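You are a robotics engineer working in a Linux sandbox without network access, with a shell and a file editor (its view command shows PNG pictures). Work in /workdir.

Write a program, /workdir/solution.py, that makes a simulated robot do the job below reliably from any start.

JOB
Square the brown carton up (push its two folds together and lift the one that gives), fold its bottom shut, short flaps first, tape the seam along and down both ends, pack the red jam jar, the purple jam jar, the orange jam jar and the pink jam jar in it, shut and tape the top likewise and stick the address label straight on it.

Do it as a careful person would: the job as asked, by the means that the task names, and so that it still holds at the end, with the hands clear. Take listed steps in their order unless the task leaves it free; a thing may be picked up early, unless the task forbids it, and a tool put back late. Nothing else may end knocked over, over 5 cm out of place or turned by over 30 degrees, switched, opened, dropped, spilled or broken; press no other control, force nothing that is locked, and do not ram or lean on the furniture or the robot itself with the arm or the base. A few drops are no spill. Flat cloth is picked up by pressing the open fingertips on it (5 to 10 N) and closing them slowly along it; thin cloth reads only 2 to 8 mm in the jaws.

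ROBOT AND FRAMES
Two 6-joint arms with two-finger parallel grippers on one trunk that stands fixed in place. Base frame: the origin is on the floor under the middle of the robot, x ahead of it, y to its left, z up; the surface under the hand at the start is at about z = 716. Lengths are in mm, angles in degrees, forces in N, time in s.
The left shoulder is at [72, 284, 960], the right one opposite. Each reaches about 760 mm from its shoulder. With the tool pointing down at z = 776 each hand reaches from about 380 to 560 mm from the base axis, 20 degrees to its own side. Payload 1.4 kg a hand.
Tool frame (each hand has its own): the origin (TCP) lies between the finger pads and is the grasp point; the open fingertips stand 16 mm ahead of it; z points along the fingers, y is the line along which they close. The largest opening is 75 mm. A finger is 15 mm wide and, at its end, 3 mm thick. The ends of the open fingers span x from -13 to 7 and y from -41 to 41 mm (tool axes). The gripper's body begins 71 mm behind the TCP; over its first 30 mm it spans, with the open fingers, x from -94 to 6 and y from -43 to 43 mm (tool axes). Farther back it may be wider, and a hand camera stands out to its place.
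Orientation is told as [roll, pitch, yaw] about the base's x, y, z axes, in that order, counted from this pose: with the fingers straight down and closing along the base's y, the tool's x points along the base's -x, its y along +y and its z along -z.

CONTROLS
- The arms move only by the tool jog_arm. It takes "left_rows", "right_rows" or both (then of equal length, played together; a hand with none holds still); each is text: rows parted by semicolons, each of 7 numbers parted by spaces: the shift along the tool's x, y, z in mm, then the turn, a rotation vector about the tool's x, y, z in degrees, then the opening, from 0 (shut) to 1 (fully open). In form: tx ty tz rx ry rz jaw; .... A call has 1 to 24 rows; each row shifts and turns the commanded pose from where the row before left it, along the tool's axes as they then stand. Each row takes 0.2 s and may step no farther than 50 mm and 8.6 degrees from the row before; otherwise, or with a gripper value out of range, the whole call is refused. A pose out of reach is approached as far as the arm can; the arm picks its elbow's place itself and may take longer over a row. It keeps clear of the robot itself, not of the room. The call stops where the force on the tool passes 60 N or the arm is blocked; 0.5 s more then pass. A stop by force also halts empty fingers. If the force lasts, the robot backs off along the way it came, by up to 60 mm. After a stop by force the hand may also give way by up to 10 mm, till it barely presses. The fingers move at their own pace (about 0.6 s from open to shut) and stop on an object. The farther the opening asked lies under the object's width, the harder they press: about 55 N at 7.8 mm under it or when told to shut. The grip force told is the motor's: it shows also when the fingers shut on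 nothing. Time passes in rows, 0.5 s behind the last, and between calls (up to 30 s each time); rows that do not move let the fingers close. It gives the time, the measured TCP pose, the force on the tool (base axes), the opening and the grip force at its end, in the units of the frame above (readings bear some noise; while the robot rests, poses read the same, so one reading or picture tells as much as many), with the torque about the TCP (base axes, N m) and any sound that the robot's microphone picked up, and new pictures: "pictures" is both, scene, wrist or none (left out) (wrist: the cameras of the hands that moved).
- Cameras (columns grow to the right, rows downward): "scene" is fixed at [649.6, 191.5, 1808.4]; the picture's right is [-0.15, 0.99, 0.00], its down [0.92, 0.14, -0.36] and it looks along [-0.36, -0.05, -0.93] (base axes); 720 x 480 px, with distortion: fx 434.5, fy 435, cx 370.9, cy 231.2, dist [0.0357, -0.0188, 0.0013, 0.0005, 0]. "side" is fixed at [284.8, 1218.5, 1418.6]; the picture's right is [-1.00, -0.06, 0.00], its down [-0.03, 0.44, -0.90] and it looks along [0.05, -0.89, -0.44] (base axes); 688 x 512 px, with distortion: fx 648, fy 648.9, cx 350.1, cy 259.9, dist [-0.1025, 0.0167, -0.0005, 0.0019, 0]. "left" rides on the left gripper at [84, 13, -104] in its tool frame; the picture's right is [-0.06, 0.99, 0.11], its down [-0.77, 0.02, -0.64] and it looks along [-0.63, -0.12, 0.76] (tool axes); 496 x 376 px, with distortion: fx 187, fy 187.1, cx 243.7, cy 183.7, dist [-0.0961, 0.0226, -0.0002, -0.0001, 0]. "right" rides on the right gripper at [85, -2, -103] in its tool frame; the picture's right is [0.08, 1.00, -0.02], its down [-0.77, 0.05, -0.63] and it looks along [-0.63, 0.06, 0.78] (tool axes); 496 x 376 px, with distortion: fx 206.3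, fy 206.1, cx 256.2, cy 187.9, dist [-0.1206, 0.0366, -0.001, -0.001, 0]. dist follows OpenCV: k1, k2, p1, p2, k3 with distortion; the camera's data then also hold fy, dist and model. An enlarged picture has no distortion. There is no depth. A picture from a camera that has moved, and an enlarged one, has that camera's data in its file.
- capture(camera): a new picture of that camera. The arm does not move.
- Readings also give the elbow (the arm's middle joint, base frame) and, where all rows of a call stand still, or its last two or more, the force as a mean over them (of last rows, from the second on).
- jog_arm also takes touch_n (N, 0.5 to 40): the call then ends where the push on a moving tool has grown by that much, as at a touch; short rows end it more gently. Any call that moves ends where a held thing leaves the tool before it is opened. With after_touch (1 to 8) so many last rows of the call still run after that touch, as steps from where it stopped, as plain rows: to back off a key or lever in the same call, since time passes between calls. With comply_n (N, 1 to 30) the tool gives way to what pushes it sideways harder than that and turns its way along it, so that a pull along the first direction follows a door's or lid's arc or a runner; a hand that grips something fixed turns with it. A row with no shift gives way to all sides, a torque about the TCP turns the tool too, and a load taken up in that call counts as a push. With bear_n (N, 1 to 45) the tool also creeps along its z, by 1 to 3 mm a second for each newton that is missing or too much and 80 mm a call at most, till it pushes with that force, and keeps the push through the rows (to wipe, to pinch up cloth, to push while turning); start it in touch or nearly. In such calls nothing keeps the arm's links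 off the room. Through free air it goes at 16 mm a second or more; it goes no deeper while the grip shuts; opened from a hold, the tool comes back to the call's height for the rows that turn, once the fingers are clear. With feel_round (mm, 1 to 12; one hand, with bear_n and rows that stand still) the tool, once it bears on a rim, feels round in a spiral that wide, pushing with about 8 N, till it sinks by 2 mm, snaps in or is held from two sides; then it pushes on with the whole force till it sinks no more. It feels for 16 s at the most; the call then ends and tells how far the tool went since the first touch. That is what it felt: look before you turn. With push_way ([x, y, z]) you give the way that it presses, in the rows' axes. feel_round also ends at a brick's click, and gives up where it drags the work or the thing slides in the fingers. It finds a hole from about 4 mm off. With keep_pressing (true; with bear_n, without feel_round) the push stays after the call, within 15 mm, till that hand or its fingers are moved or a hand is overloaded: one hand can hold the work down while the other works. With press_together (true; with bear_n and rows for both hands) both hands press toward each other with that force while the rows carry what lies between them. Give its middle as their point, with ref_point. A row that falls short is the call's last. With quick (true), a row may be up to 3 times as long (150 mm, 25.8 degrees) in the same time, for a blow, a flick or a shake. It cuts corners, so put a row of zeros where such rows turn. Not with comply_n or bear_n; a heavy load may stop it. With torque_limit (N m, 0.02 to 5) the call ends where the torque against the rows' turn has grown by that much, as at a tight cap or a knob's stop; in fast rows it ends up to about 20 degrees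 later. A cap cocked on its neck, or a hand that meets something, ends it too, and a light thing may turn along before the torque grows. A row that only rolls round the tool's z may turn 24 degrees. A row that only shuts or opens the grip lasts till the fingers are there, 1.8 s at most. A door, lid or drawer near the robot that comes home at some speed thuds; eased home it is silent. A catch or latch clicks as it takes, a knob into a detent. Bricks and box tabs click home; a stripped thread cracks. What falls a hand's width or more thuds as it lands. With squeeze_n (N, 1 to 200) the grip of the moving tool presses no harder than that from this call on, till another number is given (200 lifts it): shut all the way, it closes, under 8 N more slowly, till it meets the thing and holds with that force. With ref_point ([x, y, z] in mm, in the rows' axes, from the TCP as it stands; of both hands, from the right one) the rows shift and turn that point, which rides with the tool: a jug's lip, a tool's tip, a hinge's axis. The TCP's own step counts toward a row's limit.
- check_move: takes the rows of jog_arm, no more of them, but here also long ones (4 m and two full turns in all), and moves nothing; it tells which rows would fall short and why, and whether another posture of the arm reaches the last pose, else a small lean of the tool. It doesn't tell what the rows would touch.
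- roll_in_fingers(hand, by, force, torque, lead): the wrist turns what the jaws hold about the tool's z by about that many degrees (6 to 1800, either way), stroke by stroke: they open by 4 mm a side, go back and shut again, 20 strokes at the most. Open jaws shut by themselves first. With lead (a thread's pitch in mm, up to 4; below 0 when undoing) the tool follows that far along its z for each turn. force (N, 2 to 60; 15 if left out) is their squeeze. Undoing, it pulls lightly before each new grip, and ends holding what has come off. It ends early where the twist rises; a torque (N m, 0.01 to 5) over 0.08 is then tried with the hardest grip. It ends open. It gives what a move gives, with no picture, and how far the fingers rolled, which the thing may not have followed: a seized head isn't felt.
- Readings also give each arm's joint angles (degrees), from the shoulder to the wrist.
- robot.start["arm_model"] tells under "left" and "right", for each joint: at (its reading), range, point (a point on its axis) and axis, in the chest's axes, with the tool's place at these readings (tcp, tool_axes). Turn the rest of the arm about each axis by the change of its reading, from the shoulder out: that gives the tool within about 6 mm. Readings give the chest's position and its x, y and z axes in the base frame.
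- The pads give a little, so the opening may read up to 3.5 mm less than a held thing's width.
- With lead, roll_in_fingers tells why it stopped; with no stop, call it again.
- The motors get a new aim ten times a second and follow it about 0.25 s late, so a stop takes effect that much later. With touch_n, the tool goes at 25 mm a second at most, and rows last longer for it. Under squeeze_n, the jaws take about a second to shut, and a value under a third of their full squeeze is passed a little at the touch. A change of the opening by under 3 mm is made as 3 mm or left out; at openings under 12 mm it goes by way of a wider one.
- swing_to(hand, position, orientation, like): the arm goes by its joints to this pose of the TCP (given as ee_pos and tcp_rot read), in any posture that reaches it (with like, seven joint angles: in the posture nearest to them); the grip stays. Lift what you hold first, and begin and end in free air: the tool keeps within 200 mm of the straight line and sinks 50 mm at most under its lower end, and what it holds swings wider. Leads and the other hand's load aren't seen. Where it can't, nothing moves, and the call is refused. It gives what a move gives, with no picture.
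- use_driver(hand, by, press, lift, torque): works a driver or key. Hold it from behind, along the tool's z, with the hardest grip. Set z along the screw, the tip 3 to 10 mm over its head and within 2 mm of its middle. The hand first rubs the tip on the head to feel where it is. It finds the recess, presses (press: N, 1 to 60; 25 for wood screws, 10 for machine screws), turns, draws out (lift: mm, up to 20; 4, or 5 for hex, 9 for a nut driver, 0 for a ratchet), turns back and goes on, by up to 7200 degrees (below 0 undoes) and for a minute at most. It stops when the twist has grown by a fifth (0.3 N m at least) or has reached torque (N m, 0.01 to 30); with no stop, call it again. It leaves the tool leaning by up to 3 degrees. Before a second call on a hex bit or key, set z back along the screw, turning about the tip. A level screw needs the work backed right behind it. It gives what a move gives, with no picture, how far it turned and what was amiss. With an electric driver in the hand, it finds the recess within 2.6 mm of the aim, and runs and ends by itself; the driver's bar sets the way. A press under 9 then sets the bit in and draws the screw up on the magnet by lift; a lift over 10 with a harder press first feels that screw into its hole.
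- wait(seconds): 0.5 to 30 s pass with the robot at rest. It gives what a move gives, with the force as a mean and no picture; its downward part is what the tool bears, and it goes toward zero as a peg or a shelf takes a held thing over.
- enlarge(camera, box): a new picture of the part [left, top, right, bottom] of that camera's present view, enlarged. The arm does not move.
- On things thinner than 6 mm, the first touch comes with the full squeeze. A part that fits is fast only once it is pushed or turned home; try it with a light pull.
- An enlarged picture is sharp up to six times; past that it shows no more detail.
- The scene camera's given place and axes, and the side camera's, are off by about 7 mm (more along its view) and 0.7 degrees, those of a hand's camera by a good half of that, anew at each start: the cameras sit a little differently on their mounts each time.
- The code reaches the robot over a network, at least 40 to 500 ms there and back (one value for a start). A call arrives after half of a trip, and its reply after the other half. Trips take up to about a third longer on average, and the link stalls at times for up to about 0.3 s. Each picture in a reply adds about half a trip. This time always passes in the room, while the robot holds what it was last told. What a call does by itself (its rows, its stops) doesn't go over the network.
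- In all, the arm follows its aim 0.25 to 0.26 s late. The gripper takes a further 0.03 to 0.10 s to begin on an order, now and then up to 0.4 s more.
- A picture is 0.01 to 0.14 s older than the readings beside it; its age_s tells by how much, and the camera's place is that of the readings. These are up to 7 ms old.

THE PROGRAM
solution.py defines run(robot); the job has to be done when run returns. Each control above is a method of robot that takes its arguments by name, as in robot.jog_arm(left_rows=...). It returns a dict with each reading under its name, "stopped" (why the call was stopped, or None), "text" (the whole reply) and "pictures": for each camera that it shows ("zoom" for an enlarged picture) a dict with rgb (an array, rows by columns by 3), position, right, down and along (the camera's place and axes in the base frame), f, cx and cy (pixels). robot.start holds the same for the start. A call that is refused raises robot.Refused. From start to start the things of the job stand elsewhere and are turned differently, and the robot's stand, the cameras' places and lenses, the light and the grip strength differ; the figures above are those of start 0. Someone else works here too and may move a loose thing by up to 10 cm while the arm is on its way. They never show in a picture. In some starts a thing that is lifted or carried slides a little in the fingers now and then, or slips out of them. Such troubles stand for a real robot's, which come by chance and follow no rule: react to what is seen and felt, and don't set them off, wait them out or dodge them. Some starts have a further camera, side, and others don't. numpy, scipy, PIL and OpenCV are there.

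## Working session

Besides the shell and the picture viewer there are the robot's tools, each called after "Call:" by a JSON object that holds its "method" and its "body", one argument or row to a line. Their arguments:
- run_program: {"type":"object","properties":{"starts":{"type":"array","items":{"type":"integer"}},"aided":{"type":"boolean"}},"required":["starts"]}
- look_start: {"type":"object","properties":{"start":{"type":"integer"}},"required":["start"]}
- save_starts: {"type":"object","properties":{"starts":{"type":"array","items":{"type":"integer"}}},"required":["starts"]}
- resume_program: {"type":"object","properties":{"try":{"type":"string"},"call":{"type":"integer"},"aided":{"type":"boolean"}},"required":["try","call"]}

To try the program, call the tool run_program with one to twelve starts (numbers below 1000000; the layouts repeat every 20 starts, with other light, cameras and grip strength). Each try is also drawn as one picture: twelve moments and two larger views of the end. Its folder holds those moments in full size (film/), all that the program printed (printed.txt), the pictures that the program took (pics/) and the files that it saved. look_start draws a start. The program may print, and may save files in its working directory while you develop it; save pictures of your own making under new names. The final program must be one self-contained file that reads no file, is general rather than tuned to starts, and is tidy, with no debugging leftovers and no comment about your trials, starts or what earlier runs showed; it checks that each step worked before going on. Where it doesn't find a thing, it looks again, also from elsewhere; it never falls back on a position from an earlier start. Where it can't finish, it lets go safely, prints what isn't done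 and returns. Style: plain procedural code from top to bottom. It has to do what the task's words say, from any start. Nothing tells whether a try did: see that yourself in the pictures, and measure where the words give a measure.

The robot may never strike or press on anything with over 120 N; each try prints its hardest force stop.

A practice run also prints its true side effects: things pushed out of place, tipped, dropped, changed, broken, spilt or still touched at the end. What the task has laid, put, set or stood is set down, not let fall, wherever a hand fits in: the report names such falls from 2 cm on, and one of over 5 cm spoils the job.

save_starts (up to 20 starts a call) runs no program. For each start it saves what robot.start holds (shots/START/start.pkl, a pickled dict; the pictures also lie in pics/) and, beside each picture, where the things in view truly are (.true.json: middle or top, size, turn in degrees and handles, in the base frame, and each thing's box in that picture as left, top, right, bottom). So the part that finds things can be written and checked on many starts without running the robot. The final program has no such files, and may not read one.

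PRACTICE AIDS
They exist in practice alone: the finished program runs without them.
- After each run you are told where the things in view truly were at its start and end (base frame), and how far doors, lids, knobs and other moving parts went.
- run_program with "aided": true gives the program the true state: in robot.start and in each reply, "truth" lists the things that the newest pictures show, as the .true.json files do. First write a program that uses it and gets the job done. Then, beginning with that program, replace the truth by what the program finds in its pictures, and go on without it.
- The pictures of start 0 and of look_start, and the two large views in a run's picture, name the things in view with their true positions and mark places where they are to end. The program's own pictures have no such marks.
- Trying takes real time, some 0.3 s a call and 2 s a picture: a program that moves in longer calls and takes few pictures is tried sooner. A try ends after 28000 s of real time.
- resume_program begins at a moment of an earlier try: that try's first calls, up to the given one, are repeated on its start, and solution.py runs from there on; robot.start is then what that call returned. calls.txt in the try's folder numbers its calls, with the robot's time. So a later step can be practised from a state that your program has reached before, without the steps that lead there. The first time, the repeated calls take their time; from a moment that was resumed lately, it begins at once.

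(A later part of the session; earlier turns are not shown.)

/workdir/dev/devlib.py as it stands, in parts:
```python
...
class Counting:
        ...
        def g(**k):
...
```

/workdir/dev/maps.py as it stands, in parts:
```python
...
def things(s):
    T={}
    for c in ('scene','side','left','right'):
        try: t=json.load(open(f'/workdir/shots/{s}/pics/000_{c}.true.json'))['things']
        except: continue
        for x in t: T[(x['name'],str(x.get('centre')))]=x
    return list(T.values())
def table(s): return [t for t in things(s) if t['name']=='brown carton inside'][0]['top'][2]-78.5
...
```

View /workdir/out/a.png

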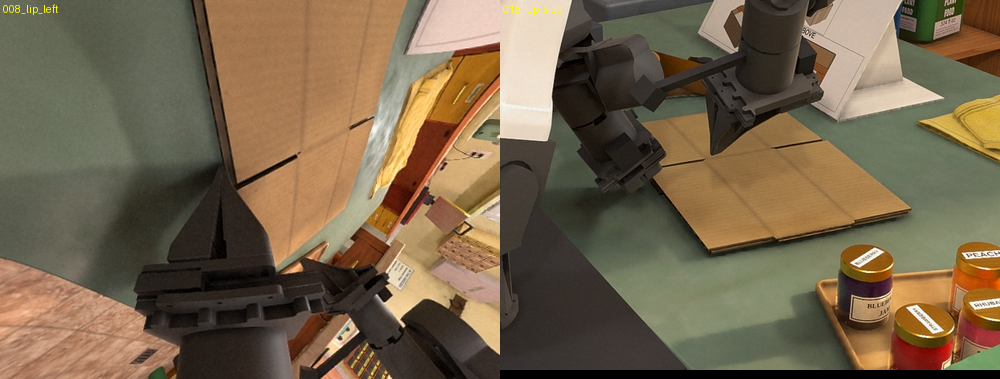

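```bash
cd /workdir && ls && cat dev/lib.py
```

```text
__pycache__
dev
mk
out
pics
runs
shots
solution.py
start0
v
import math
import re
import numpy as np
import cv2
from scipy.spatial.transform import Rotation

HANDS = ("left", "right")
UP = np.array([0.0, 0.0, 1.0])
DOWN_POSE = np.diag([-1.0, 1.0, -1.0])
BASE = {"left": np.array([60.0, 300.0, 960.0]), "right": np.array([60.0, -300.0, 960.0])}
LIMITS = np.array([[-140, 140], [-88, 118], [16, 175], [-88, 88], [2, 178], [-118, 118]], float)
SPRINGS = np.array([80, 80, 80, 10, 10, 10], float)     # N m per radian of the soft joints
S = {}          # what is known of the robot and the work


def vec(*a):
    return np.array(a, float)


def unit(v):
    v = np.asarray(v, float)
    return v / np.linalg.norm(v)


def sin(a):
    return math.sin(math.radians(a))


def cos(a):
    return math.cos(math.radians(a))


def atan(y, x):
    return math.degrees(math.atan2(y, x))


def wrap(a, period=360.0):
    return (a + period / 2) % period - period / 2


def turn(axis, angle):
    return Rotation.from_rotvec(unit(axis) * math.radians(angle)).as_matrix()


def rotvec(R):
    return np.degrees(Rotation.from_matrix(R).as_rotvec())


def from_rotvec(v):
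    return Rotation.from_rotvec(np.radians(v)).as_matrix()


def axes(z, x=None, y=None):
    """Tool axes with the fingers along z and the tool's x (or y) nearest to the given way."""
    z = unit(z)
    if x is None:
        x = np.cross(y, z)
    x = unit(x - z * np.dot(x, z))
    return np.column_stack([x, np.cross(z, x), z])


def joints(hand, p, R):
    """Joint angles for a tool pose, and the smallest margin (degrees) to their limits."""
    w = p - 166.3 * R[:, 2] - 44.0 * R[:, 0] - BASE[hand]
    q1 = atan(w[1], w[0])
    A = turn(UP, -q1) @ R
    z = A[:, 2]
    pitch = atan(-z[0], -z[2])
    side = -math.degrees(math.asin(np.clip(z[1], -1, 1)))
    B = (turn((0, 1, 0), pitch) @ turn((-1, 0, 0), side) @ DOWN_POSE).T @ A
    r = math.hypot(w[0], w[1]) - 20 + 74 * sin(pitch)
    h = w[2] + 74 * cos(pitch)
    d = math.hypot(r, h)
    bend = math.degrees(math.acos(np.clip((d * d - 264 ** 2 - 252.24 ** 2) / (2 * 264 * 252.24), -1, 1)))
    q2 = atan(r, h) - atan(252.24 * sin(bend), 264 + 252.24 * cos(bend))
    q3 = bend + 13.76
    q = vec(q1, q2, q3, 180 + pitch - q2 - q3, 90 + side, atan(B[1, 0], B[0, 0]))
    margin = min((q - LIMITS[:, 0]).min(), (LIMITS[:, 1] - q).min())
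    return q, margin - max(0.0, d - 516)


def forward(hand, q):
    pitch = q[1] + q[2] + q[3] - 180
    fore = q[1] + q[2] - 13.76
    r = 20 + 264 * sin(q[1]) + 252.24 * sin(fore) - 74 * sin(pitch)
    h = 264 * cos(q[1]) + 252.24 * cos(fore) - 74 * cos(pitch)
    R = turn(UP, q[0]) @ turn((0, 1, 0), pitch) @ turn((-1, 0, 0), q[4] - 90) @ DOWN_POSE @ turn(UP, q[5])
    return BASE[hand] + vec(r * cos(q[0]), r * sin(q[0]), h) + 166.3 * R[:, 2] + 44 * R[:, 0], R


HAND_BALLS = np.array([(0, 0, 4, 10), (-10, 0, -20, 18), (-16, 0, -46, 23), (-48, 0, -44, 22), (-78, 0, -56, 22),
                       (-12, 26, -75, 19), (-12, -26, -75, 19), (-76, 26, -75, 19), (-76, -26, -75, 19),
                       (-44, 0, -105, 32), (-44, 0, -140, 31), (-44, 0, -172, 31),
                       (25, 0, -118, 10), (55, 0, -118, 10), (91, 0, -116, 20)], float)


def balls(hand, p, R):
    """Balls (x, y, z, radius) that cover the hand, wrist and forearm at a tool pose."""
    q = joints(hand, p, R)[0]
    A = turn(UP, q[0]) @ turn((0, 1, 0), q[1] + q[2] + q[3] - 180)
    w = p - 166.3 * R[:, 2] - 44.0 * R[:, 0]
    elbow = BASE[hand] + turn(UP, q[0]) @ vec(20 + 264 * sin(q[1]), 0, 264 * cos(q[1]))
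    knuckle = w + 74 * A[:, 2]
    arm = [(*(w + 62 * A[:, 0]), 36), (*(w + 45 * A[:, 0] + 50 * A[:, 2]), 32), (*knuckle, 40)]
    arm += [(*(knuckle + t * (elbow - knuckle)), 36) for t in (0.25, 0.5, 0.75, 1.0)]
    return np.vstack([np.column_stack([p + HAND_BALLS[:, :3] @ R.T, HAND_BALLS[:, 3]]), arm])


def box_gap(spheres, middle, A, half):
    """The least distance from the balls to a box."""
    d = np.abs((spheres[:, :3] - middle) @ A) - half
    return float((np.linalg.norm(np.maximum(d, 0), axis=1) + np.minimum(d.max(axis=1), 0) - spheres[:, 3]).min())


def beam_gap(spheres):
    return box_gap(spheres, vec(30, 0, 862), np.eye(3), vec(140, 410, 32))


def jacobian(hand, q, at):
    """Metres per radian that a point of the tool moves with each joint."""
    p, R = forward(hand, q)
    near = [forward(hand, q + 0.01 * e) for e in np.eye(6)]
    return np.array([p2 + R2 @ at - p - R @ at for p2, R2 in near]).T / 1000 / math.radians(0.01)


def pushing(hand, p, R, push, at=(0.0, 0.0, 16.0)):
    """The pose to ask for so that the soft arm stands at (p, R) while a point of the tool pushes with a force."""
    q = joints(hand, p, R)[0]
    return forward(hand, q + np.degrees(jacobian(hand, q, vec(*at)).T @ push / SPRINGS))


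def felt(hand, at=(0.0, 0.0, 16.0)):
    """The force with which a point of the tool pushes, from how far the joints give."""
    q = joints(hand, *pose(hand))[0]
    give = np.radians(joints(hand, *S["aim"][hand][:2])[0] - q)
    return np.linalg.lstsq(jacobian(hand, q, vec(*at)).T / SPRINGS[:, None], give, rcond=None)[0]


def pose(hand):
    r = S["reading"]
    return vec(*r[hand + "_ee_pos"]), Rotation.from_euler("xyz", r[hand + "_tcp_rot"], degrees=True).as_matrix() @ DOWN_POSE


def force(hand):
    return vec(*S["reading"][hand + "_ft_force"])


def gap(hand):
    return S["reading"][hand + "_finger_gap"]


def play(robot, tracks, **options):
    """Sends poses (one a row and hand) in calls of 24 rows. Tells why it stopped, or None."""
    n = max(len(t) for t in tracks.values())
    calls = -(-n // 24)
    size = -(-n // calls)
    for first in range(0, n, size):
        rows, sent = {}, {}
        for hand, track in tracks.items():
            p, R, _ = S["aim"][hand]
            sent[hand] = [S["aim"][hand]]
            text = []
            for i in range(first, min(n, first + size)):
                goal, G, jaw = track[min(i, len(track) - 1)]
                step = np.round(np.r_[R.T @ (goal - p), rotvec(R.T @ G)], 3)
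                p, R = p + R @ step[:3], R @ from_rotvec(step[3:])
                sent[hand].append((p, R, jaw))
                text.append(" ".join("%.3f" % v for v in (*step, jaw)))
            rows[hand + "_rows"] = ";".join(text)
        S["reading"] = reply = robot.jog_arm(**rows, **options)
        short = {h: reply[k] for h in HANDS for k in reply if k.startswith(h + " hand out of reach")}
        stop = reply["stopped"] or " ".join(short.values()) or None
        found = re.search(r"row (\d+)", stop or "")
        for hand, poses in sent.items():
            row = min(max(int(found.group(1)), 1), len(poses) - 1) if found else len(poses) - 1
            (a, A, _), (b, B, jaw) = poses[row - 1], poses[row]
            length = max(np.linalg.norm(b - a), 1e-3)
            part = 1.0
            if reply["stopped"]:
                part = float(np.dot(pose(hand)[0] - a, b - a)) / length ** 2
            elif hand in short:
                missing = re.search(r"short by ([\d.]+)", short[hand])
                part = max(0.0, 1 - float(missing.group(1)) / length) if missing else 0.0
            S["aim"][hand] = (a + part * (b - a), A @ from_rotvec(np.clip(part, 0, 1) * rotvec(A.T @ B)), jaw)
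            if stop and "measured one" in stop:
                S["aim"][hand] = (*pose(hand), jaw)
        after_call(reply)  #DEV
        if stop:
            return stop
    return None


def move(robot, left=None, right=None, step=25.0, degrees=8.0, **options):
    """Moves the hands together through waypoints (position, axes, opening); None keeps a part."""
    ways = {h: w if isinstance(w, list) else [w] for h, w in zip(HANDS, (left, right)) if w is not None}
    tracks = {h: [] for h in ways}
    last = {h: S["aim"][h] for h in ways}
    for i in range(max(len(w) for w in ways.values())):
        goals = {}
        for h, w in ways.items():
            way = (*w[min(i, len(w) - 1)], None, None)
            goals[h] = tuple(old if new is None else new for old, new in zip(last[h], way))
        n = max(1, *(math.ceil(max(np.linalg.norm(g[0] - last[h][0]) / step,
                                   np.linalg.norm(rotvec(last[h][1].T @ g[1])) / degrees) - 1e-6) for h, g in goals.items()))
        for h, (p, R, jaw) in goals.items():
            a, A, _ = last[h]
            spin = rotvec(A.T @ R)
            tracks[h] += [(a + (p - a) * k / n, A @ from_rotvec(spin * k / n), jaw) for k in range(1, n + 1)]
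        last = goals
    check_tracks(tracks)  #DEV
    return play(robot, tracks, **options)


def swing(robot, left=None, right=None, step=45.0, **options):
    """Takes the hands through free air to a pose each, evenly in their joints and never sinking under both ends."""
    goals = {h: tuple(o if n is None else n for o, n in zip(S["aim"][h], (*g, None, None)))
             for h, g in zip(HANDS, (left, right)) if g is not None}
    ends = {h: (joints(h, *S["aim"][h][:2])[0], joints(h, *g[:2])[0]) for h, g in goals.items()}
    for n in range(2, 200):
        tracks, fine = {}, True
        for h, (a, b) in ends.items():
            track = [S["aim"][h]]
            for k in range(1, n + 1):
                p, R = forward(h, a + (b - a) * k / n) if k < n else goals[h][:2]
                p = vec(p[0], p[1], max(p[2], min(track[0][0][2], goals[h][0][2])))
                fine &= np.linalg.norm(p - track[-1][0]) <= step and np.linalg.norm(rotvec(track[-1][1].T @ R)) <= 8.4
                track.append((p, R, goals[h][2]))
            tracks[h] = track[1:]
        if fine:
            break
    check_tracks(tracks)  #DEV
    return play(robot, tracks, **options)


def grip(robot, left=None, right=None, **options):
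    tracks = {h: [(*S["aim"][h][:2], j)] for h, j in zip(HANDS, (left, right)) if j is not None}
    return play(robot, tracks, **options)


def project(cam, points):
    """Pixels of base-frame points in a picture."""
    d = np.atleast_2d(points) - cam["position"]
    x, y = d @ cam["right"] / (d @ cam["along"]), d @ cam["down"] / (d @ cam["along"])
    if "dist" in cam:
        k1, k2, p1, p2, k3 = cam["dist"]
        r = x * x + y * y
        g = 1 + r * (k1 + r * (k2 + r * k3))
        x, y = x * g + 2 * p1 * x * y + p2 * (r + 2 * x * x), y * g + p1 * (r + 2 * y * y) + 2 * p2 * x * y
    return np.column_stack([cam["cx"] + cam["f"] * x, cam["cy"] + cam.get("fy", cam["f"]) * y])
```

```bash
cd /workdir && cat dev/devlib.py && cat mk && cat v && cat dev/dry.py && ls dev runs && cat dev/e5.py
```

```text
import pickle, os, json, time
from PIL import Image
DEV = {"n": 0, "t0": time.time(), "T": {}}
np.set_printoptions(precision=1, suppress=True, linewidth=200)


class Counting:
    def __init__(self, robot):
        self._r = robot
        self.start = robot.start
        self.Refused = robot.Refused

    def __getattr__(self, name):
        f = getattr(self._r, name)

        def g(**k):
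            save_state()
            r = f(**k)
            DEV["n"] += 1
            if "truth" in r:
                DEV["truth"] = r["truth"]
                with open("truth.jsonl", "a") as fh:
                    fh.write(json.dumps({"n": DEV["n"], "truth": r["truth"], "r": {a: b for a, b in r.items() if a.startswith(("left_", "right_", "clock"))}}) + "\n")
            for line in r["text"].split("\n"):
                if name in ("jog_arm", "wait") and not line.startswith(("left_", "right_", "clock", "chest", "left joints", "right joints", "stops so")):
                    print("   [%d] %s" % (DEV["n"], line[:130]))
            return r
        return g


def save_state():
    os.makedirs("state", exist_ok=True)
    pickle.dump(S, open("state/%d.pkl" % DEV["n"], "wb"))


def after_call(reply):
    reply.pop("pictures", None)
    save_state()


def begin(robot, resume=None):
    robot = Counting(robot)
    if resume:
        S.update(pickle.load(open("/workdir/runs/%s/state/%d.pkl" % resume, "rb")))
        DEV["n"] = resume[1]
    else:
        S["reading"] = {k: v for k, v in robot.start.items() if k != "pictures"}
        S["aim"] = {h: (*pose(h), 1.0) for h in HANDS}
        S["cams"] = {c: {k: v for k, v in p.items() if k != "rgb"} for c, p in robot.start["pictures"].items()}
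    DEV["truth"] = robot.start.get("truth", [])
    return robot


def check_tracks(tracks):
    for h, t in tracks.items():
        m = [joints(h, p, R) for p, R, _ in t]
        i = int(np.argmin([x[1] for x in m]))
        if m[i][1] < 0:
            print("   !! LIMIT call", DEV["n"] + 1, h, i, "/", len(t), t[i][0], m[i][0], round(m[i][1], 1))
        g = [beam_gap(balls(h, p, R)) for p, R, _ in t]
        if min(g) < 8:
            print("   !! BEAM call", DEV["n"] + 1, h, int(np.argmin(g)), "/", len(t), round(min(g)))
    n = max(len(t) for t in tracks.values())
    g = []
    for i in range(n):
        a, b = [balls(h, *(tracks[h][min(i, len(tracks[h]) - 1)] if h in tracks else S["aim"][h])[:2]) for h in HANDS]
        g.append((np.linalg.norm(a[:, None, :3] - b[None, :, :3], axis=2) - a[:, None, 3] - b[None, :, 3]).min())
    if min(g) < 8:
        print("   !! ARMS call", DEV["n"] + 1, int(np.argmin(g)), "/", n, round(min(g)))


def truth(name):
    for t in DEV["truth"]:
        if t["name"] == name:
            return t


def show(tag=""):
    ang = " ".join("%s=%g" % ("".join(w[0] for w in t["name"].split()[2:]), t["now"]) for t in sorted(DEV["truth"], key=lambda t: t["name"].split()[::-1]) if t["name"].startswith("brown") and "now" in t and abs(t["now"]) > 0.9)
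    c = truth("brown carton")
    print("[%d %.0fs/%.0fs] %s |" % (DEV["n"], S["reading"]["clock"], time.time() - DEV["t0"], tag), ang, "" if not c else "C%s y%d t%d" % ([int(v) for v in c["centre"]], c["yaw"], c["tilt"]),
          *["%s%s F%s g%.0f" % (h[0].upper(), fm(pose(h)[0] + 16 * pose(h)[1][:, 2]), fm(felt(h)), gap(h)) for h in HANDS], flush=True)


def snap(robot, tag, cam="side", at=None, size=250):
    if at is None:
        p = robot.capture(camera=cam)["pictures"][cam]
    else:
        c = S["cams"][cam]
        u, v = project(c, at)[0]
        w = size * c["f"] / np.dot(at - c["position"], c["along"])
        W, H = (720, 480) if cam == "scene" else (688, 512)
        p = robot.enlarge(camera=cam, box=[int(max(0, u - w)), int(max(0, v - w * H / W)), int(min(W, u + w)), int(min(H, v + w * H / W))])["pictures"]["zoom"]
    os.makedirs("my", exist_ok=True)
    name = "my/%03d_%s_%s" % (DEV["n"], tag, cam)
    Image.fromarray(p["rgb"]).save(name + ".png")
    pickle.dump({k: v for k, v in p.items() if k != "rgb"}, open(name + ".pkl", "wb"))
    return p


def fm(v, d=0):
    return "(" + ",".join("%.*f" % (d, x + 0.0) for x in v) + ")"

#!/bin/bash
cd /workdir; cat dev/lib.py dev/devlib.py "$@" > solution.py; python3 -m py_compile solution.py
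#!/bin/bash
# v cols width [pattern] : montage of newest run's own pictures
cd /workdir; r=${RUN:-$(ls -d runs/* | tail -1)}; python3 dev/m.py out/a.png $1 $2 $(ls $r/my/*.png | grep -E "${3:-.}")
"""Runs solution.py on an ideal stand-in, to find reach problems and typos."""
import sys,os,pickle,json,re,glob,io,contextlib,shutil
import numpy as np
sys.path.insert(0,'/workdir'); import solution as M
from scipy.spatial.transform import Rotation
src=open('/workdir/solution.py').read()
m=re.search(r"begin\(robot, *\('(\w+)', *(\d+)\)\)",src)
s=int(m.group(1).split('start')[1]) if m else int(sys.argv[1])
st=pickle.load(open(f'/workdir/shots/{s%20}/start.pkl','rb'))
sys.path.insert(0,'/workdir/dev'); from maps import things
tr=things(s%20)
if m:
    for l in open(f'/workdir/runs/{m.group(1)}/truth.jsonl'):
        d=json.loads(l)
        if d['n']<=int(m.group(2)): tr=list({**{t['name']+(str(i) if t['name']=='jam jar' else ''):t for i,t in enumerate(tr)},**{t['name']:t for t in d['truth'] if t['name']!='jam jar'}}.values())
class Fake:
    class Refused(Exception): pass
    start=dict(st,truth=tr); cur=None; t=0
    def rep(s):
        r={'stopped':None,'text':'','clock':s.t,'truth':tr}
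        if s.cur is None: s.cur={h:list(M.S['aim'][h]) for h in M.HANDS}
        for h,(p,R,j) in s.cur.items():
            r[h+'_ee_pos']=list(p); r[h+'_tcp_rot']=list(Rotation.from_matrix(R@M.DOWN_POSE).as_euler('xyz',degrees=True)); r[h+'_ft_force']=[0,0,0]; r[h+'_finger_gap']=j*75; r[h+'_wrist_torque']=[0,0,0]
        return r
    def jog_arm(s,**k):
        s.rep()
        for h in M.HANDS:
            rows=k.get(h+'_rows')
            if rows:
                n=len(rows.split(';'))
                for row in rows.split(';'):
                    v=np.array(row.split(),float); p,R,_=s.cur[h]
                    assert np.linalg.norm(v[:3])<=50 and np.linalg.norm(v[3:6])<=8.6 and 0<=v[6]<=1,row
                    s.cur[h]=[p+R@v[:3],R@M.from_rotvec(v[3:6]),v[6]]
        s.t+=1+.2*n
        return s.rep()
    def wait(s,seconds): s.t+=seconds; return s.rep()
    def capture(s,camera): return {'text':'','pictures':st['pictures'],'truth':tr}
    def enlarge(s,camera,box): return {'text':'','pictures':{'zoom':st['pictures'][camera]},'truth':tr}
shutil.rmtree('/tmp/dry',ignore_errors=True); os.makedirs('/tmp/dry'); os.chdir('/tmp/dry')
import warnings; warnings.simplefilter('ignore')
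f=Fake(); b=io.StringIO()
try:
    with contextlib.redirect_stdout(b): M.run(f)
finally:
    print('\n'.join(l for l in b.getvalue().split('\n') if '!!' in l or l.startswith('#'))); print('dry time',round(f.t))
dev:
beam.py
devlib.py
dry.py
e1.py
e2.py
e3.py
e4.py
e5.py
geo.py
grid.py
gun0.py
lib.py
m.py
maps.py
mont.py
stiff.py

runs:
002_start2
003_start2
004_start17
005_start17
006_start17
007_start17
008_start17
009_start11
010_start8
011_start8
012_start8
013_start8
014_start8
def tip(p,R,at=(0,0,16)): return p-R@vec(*at)
def run(robot):
    robot=begin(robot,('010_start8',4))
    zt=721
    c=vec(490,55,zt); u=vec(cos(-92),sin(-92),0); v=np.cross(UP,u)
    RL=S['aim']['left'][1]; a=S['aim']['left'][0]
    move(robot,left=[(a-v*25,),(a-v*25-UP*4,),(a-v*12-UP*4,)],step=5); show('before')
    a=a-UP*(4+pose('left')[0][2]+16*RL[2,2]-726.5)
    move(robot,left=(a+v*2,),step=4); show('on')
    p=pose('left')[0]
    move(robot,left=pushing('left',p-UP*2,RL,-UP*14+v*1),step=5); show('pressed')
    c=c+v*6
    snap(robot,'lip','left')
    RR=axes(-UP-u*0.3+v*0.1,x=-v)
    pr=c+u*262-v*108
    move(robot,right=[(tip(pr+UP*25,RR),RR),(tip(pr-UP*1,RR),),pushing('right',tip(pr-u*15,RR),RR,-u*8-UP)],step=10); show('pushed')
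    hinge=c+u*99-v*108
    for a in range(5,41,5):
        move(robot,right=pushing('right',tip(hinge+148*(u*cos(a)+UP*sin(a)),RR),RR,-u*8),step=6)
        show('arc %d'%(a)); print(fm(felt('right'),1))
    snap(robot,'up','side',c+u*75,300)
    move(robot,right=(S['aim']['right'][0]+u*90,RR))
    show('released')
    robot.wait(seconds=3); show('later')
```

View /workdir/start0/pics/000_scene.png

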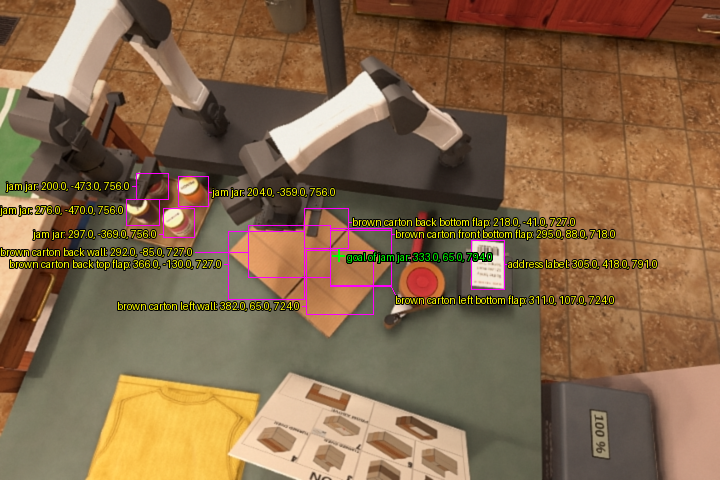

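View /workdir/start0/pics/000_side.png

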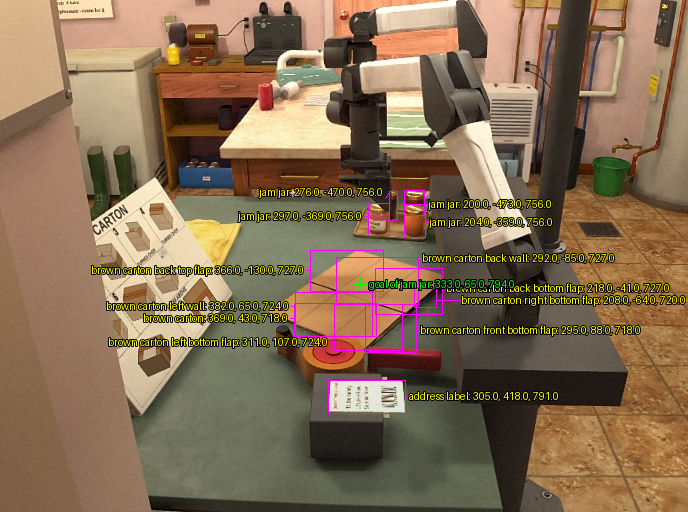

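```bash
cd /workdir && cat dev/maps.py | head -40 && python3 -c "
import sys; sys.path.insert(0,'dev')
from maps import things, table
for s in range(20):
    T=things(s); c=[t for t in T if t['name']=='brown carton']; g=[t for t in T if 'gun' in t['name']]; j=[t for t in T if t['name']=='jam jar' or 'jar' in t['name']]
    print(s, round(table(s)), c and ([round(x) for x in c[0]['centre']], c[0]['yaw']), g and ([round(x) for x in g[0]['centre']], g[0]['yaw']), [[round(x) for x in (t.get('centre') or t.get('top'))[:2]] for t in j])
"; cat dev/e3.py; cat dev/e2.py
```

```text
import sys,json,pickle; sys.path.insert(0,'/workdir/dev')
from lib import *
from PIL import Image
def things(s):
    T={}
    for c in ('scene','side','left','right'):
        try: t=json.load(open(f'/workdir/shots/{s}/pics/000_{c}.true.json'))['things']
        except: continue
        for x in t: T[(x['name'],str(x.get('centre')))]=x
    return list(T.values())
def table(s): return [t for t in things(s) if t['name']=='brown carton inside'][0]['top'][2]-78.5
if __name__=='__main__':
    outs=[]
    for s in range(20):
        cam=pickle.load(open(f'shots/{s}/start.pkl','rb'))['pictures']['scene']
        y,x=np.meshgrid(np.arange(720,-720,-4),np.arange(960,40,-4))
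        uv=project(cam,np.stack([x,y,0*x+table(s)],-1).reshape(-1,3)).reshape(*x.shape,2).astype(np.float32)
        o=cv2.remap(cam['rgb'],uv[...,0],uv[...,1],cv2.INTER_AREA)
        for k in range(200,960,200): o[(960-k)//4,::3]=(255,255,0)
        for k in range(-600,700,300): o[::3,(720-k)//4]=(255,255,0)
        cv2.putText(o,str(s),(5,20),0,.6,(255,255,255),2)
        outs.append(o)
    Image.fromarray(np.vstack([np.hstack(outs[i:i+4]) for i in range(0,20,4)])).save('out/a.png')
0 716 ([369, 43, 718], -121.0) [] [[200, -473], [276, -470], [204, -359], [297, -369]]
1 724 ([471, -79, 725], -97.0) ([478, 178, 753], -3.0) [[461, -507], [385, -395], [359, -484], [467, -445], [420, -450]]
2 718 [] ([530, 320, 747], 0.0) [[361, -297], [409, -232], [455, -356], [480, -281], [424, -307]]
3 726 [] [] [[354, -365], [258, -346], [233, -450], [310, -451]]
4 728 ([321, 45, 730], -89.0) ([370, 246, 757], 3.0) [[297, -417], [307, -343], [227, -348], [229, -415], [275, -385]]
5 724 [] ([461, 365, 753], 1.0) [[581, -218], [536, -168], [513, -286], [462, -207], [529, -214]]
6 724 [] [] [[435, -270], [530, -333], [535, -263], [437, -339]]
7 724 ([425, -54, 725], -115.0) ([456, 195, 752], -5.0) [[414, -411], [430, -516], [326, -513], [331, -434], [375, -462]]
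8 726 ([490, 56, 728], -92.0) ([457, 305, 755], -5.0) [[404, -410], [425, -314], [522, -363], [469, -422], [469, -369]]
9 710 ([431, 82, 712], -81.0) ([477, 273, 739], 7.0) [[501, -255], [495, -349], [587, -347], [579, -269]]
10 720 ([360, 188, 722], -88.0) [] [[407, -265], [459, -202], [336, -184], [422, -131], [410, -191]]
11 728 ([348, 9, 730], -93.0) [] [[367, -402], [301, -464], [327, -524], [400, -490], [350, -479]]
12 712 ([437, -86, 714], -87.0) ([473, 167, 741], -3.0) [[433, -513], [431, -449], [372, -431], [351, -510], [390, -479]]
13 712 ([337, 91, 714], -99.0) [] [[455, -335], [413, -236], [391, -371], [347, -274], [402, -309]]
14 716 ([450, 0, 717], -75.0) ([476, 210, 744], 16.0) [[528, -445], [460, -366], [366, -404], [414, -466], [447, -422]]
15 710 ([504, 59, 712], -69.0) ([488, 292, 739], -2.0) [[512, -391], [527, -306], [579, -408], [616, -310], [554, -348]]
16 712 ([426, -1, 713], -97.0) ([468, 214, 740], 5.0) [[434, -439], [483, -496], [472, -367], [518, -426], [485, -426]]
17 724 ([413, -35, 726], -88.0) ([424, 184, 753], 2.0) [[502, -402], [464, -479], [534, -497], [436, -386], [482, -443]]
18 714 [] [] [[416, -338], [388, -271], [461, -255], [513, -317]]
19 724 ([441, 152, 726], -85.0) [] [[397, -208], [423, -276], [462, -184], [492, -284]]
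def run(robot):
    robot=begin(robot)
    zt=724
    c=vec(413,-35,zt); u=vec(cos(-88),sin(-88),0); v=np.cross(UP,u)
    def tip(p,R): return p-R@vec(0,0,16)
    first=True
    for tl,zl,tr,zr in ((22,0,18,7),(22,0,18,10),(22,-1,0,2),(0,0,0,2),(22,0,18,13)):
        RL=axes(-UP*cos(tl)+u*sin(tl),x=-v)
        RR=axes(-UP*cos(tr)-u*sin(tr),x=-v)
        pl=c-u*110; pr=c+u*260
        if first: swing(robot,left=(tip(pl+UP*100,RL),RL,0.0),right=(tip(pr+UP*100,RR),RR,0.0))
        first=False
        move(robot,left=(tip(pl+UP*(zl-2),RL),RL),right=(tip(pr+UP*zr,RR),RR),step=15)
        pl=c-u*100; pr=c+u*250
        for F in (4,27):
            move(robot,left=pushing('left',tip(pl+UP*zl,RL),RL,u*F),right=pushing('right',tip(pr+UP*zr,RR),RR,-u*F),step=12)
            show('push %d'%F)
        print([ (t['axis'][2]) for t in DEV['truth'] if 'left' in t['name'] and 'flap' in t['name']])
        w=truth('brown carton left wall')
        if w['now']>5: break
        t=truth('brown carton'); c=vec(*t['centre'][:2],zt); u=vec(cos(t['yaw']),sin(t['yaw']),0); v=np.cross(UP,u)
    snap(robot,'up','side',c+u*75,300)
    move(robot,right=(tip(pr+UP*40+u*10,RR),RR),left=(tip(pl+UP*100-u*10,RL),RL))
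    show('released')
    snap(robot,'rel','side',c-u*100-v*80,70)
    snap(robot,'rel','side',c+u*75-v*100,90)
def run(robot):
    robot=begin(robot)
    cam=S['cams']['side']; print(cam['position'])
    p=vec(400,330,950)
    a=unit(p+UP*70-cam['position'])
    dn=unit(-UP-a*np.dot(-UP,a))
    for tag,R in (('y',axes(dn,y=-a)),('x',axes(dn,x=-a))):
        for jaw in (1.0,0.0):
            if tag=='y' and jaw==0: continue
            swing(robot,left=(p,R,jaw)); grip(robot,left=jaw)
            P,Q=pose('left')
            snap(robot,tag+str(int(jaw)),'side',P+Q@vec(-20,0,-110),200)
            pickle.dump((P,Q),open('my/%03d.pose'%DEV['n'],'wb'))
    zt=724
    c=vec(413,-35,zt); u=vec(cos(-88),sin(-88),0); v=np.cross(UP,u)
    RL=axes(-UP,x=-v)
    RR=axes(-UP*cos(8)-u*sin(8),x=-v)
    def tip(p,R): return p-R@vec(-3,0,16)
    pl=c-u*112; pr=c+u*262
    swing(robot,left=(tip(pl+UP*100,RL),RL,0.0),right=(tip(pr+UP*100,RR),RR,0.0))
    move(robot,left=(tip(pl+UP*20,RL),),right=(tip(pr+UP*20,RR),))
    move(robot,left=(tip(pl-UP*20,RL),),step=4,touch_n=4); print(pose('left')[0]+pose('left')[1]@vec(-3,0,16))
    move(robot,right=(tip(pr-UP*20,RR),),step=4,touch_n=4); print(pose('right')[0]+pose('right')[1]@vec(-3,0,16))
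    show('down')
    move(robot,left=(S['aim']['left'][0]+u*15,),right=(S['aim']['right'][0]-u*25+UP*1,),step=5)
    show('pushed')
    snap(robot,'down','right')
    hinge=c+u*99
    for a0 in range(0,80,20):
        move(robot,right=[(tip(hinge+135*(u*cos(a)+UP*sin(a))-UP*5,RR),) for a in range(a0+5,a0+21,5)],step=8)
        show('arc %d'%(a0+20))
    snap(robot,'up','side',c+u*75,300)
    move(robot,right=(S['aim']['right'][0]+u*110+UP*10,))
    show('released')
    robot.wait(seconds=3); show('later')
    snap(robot,'rel','side',c+u*75,300)
```

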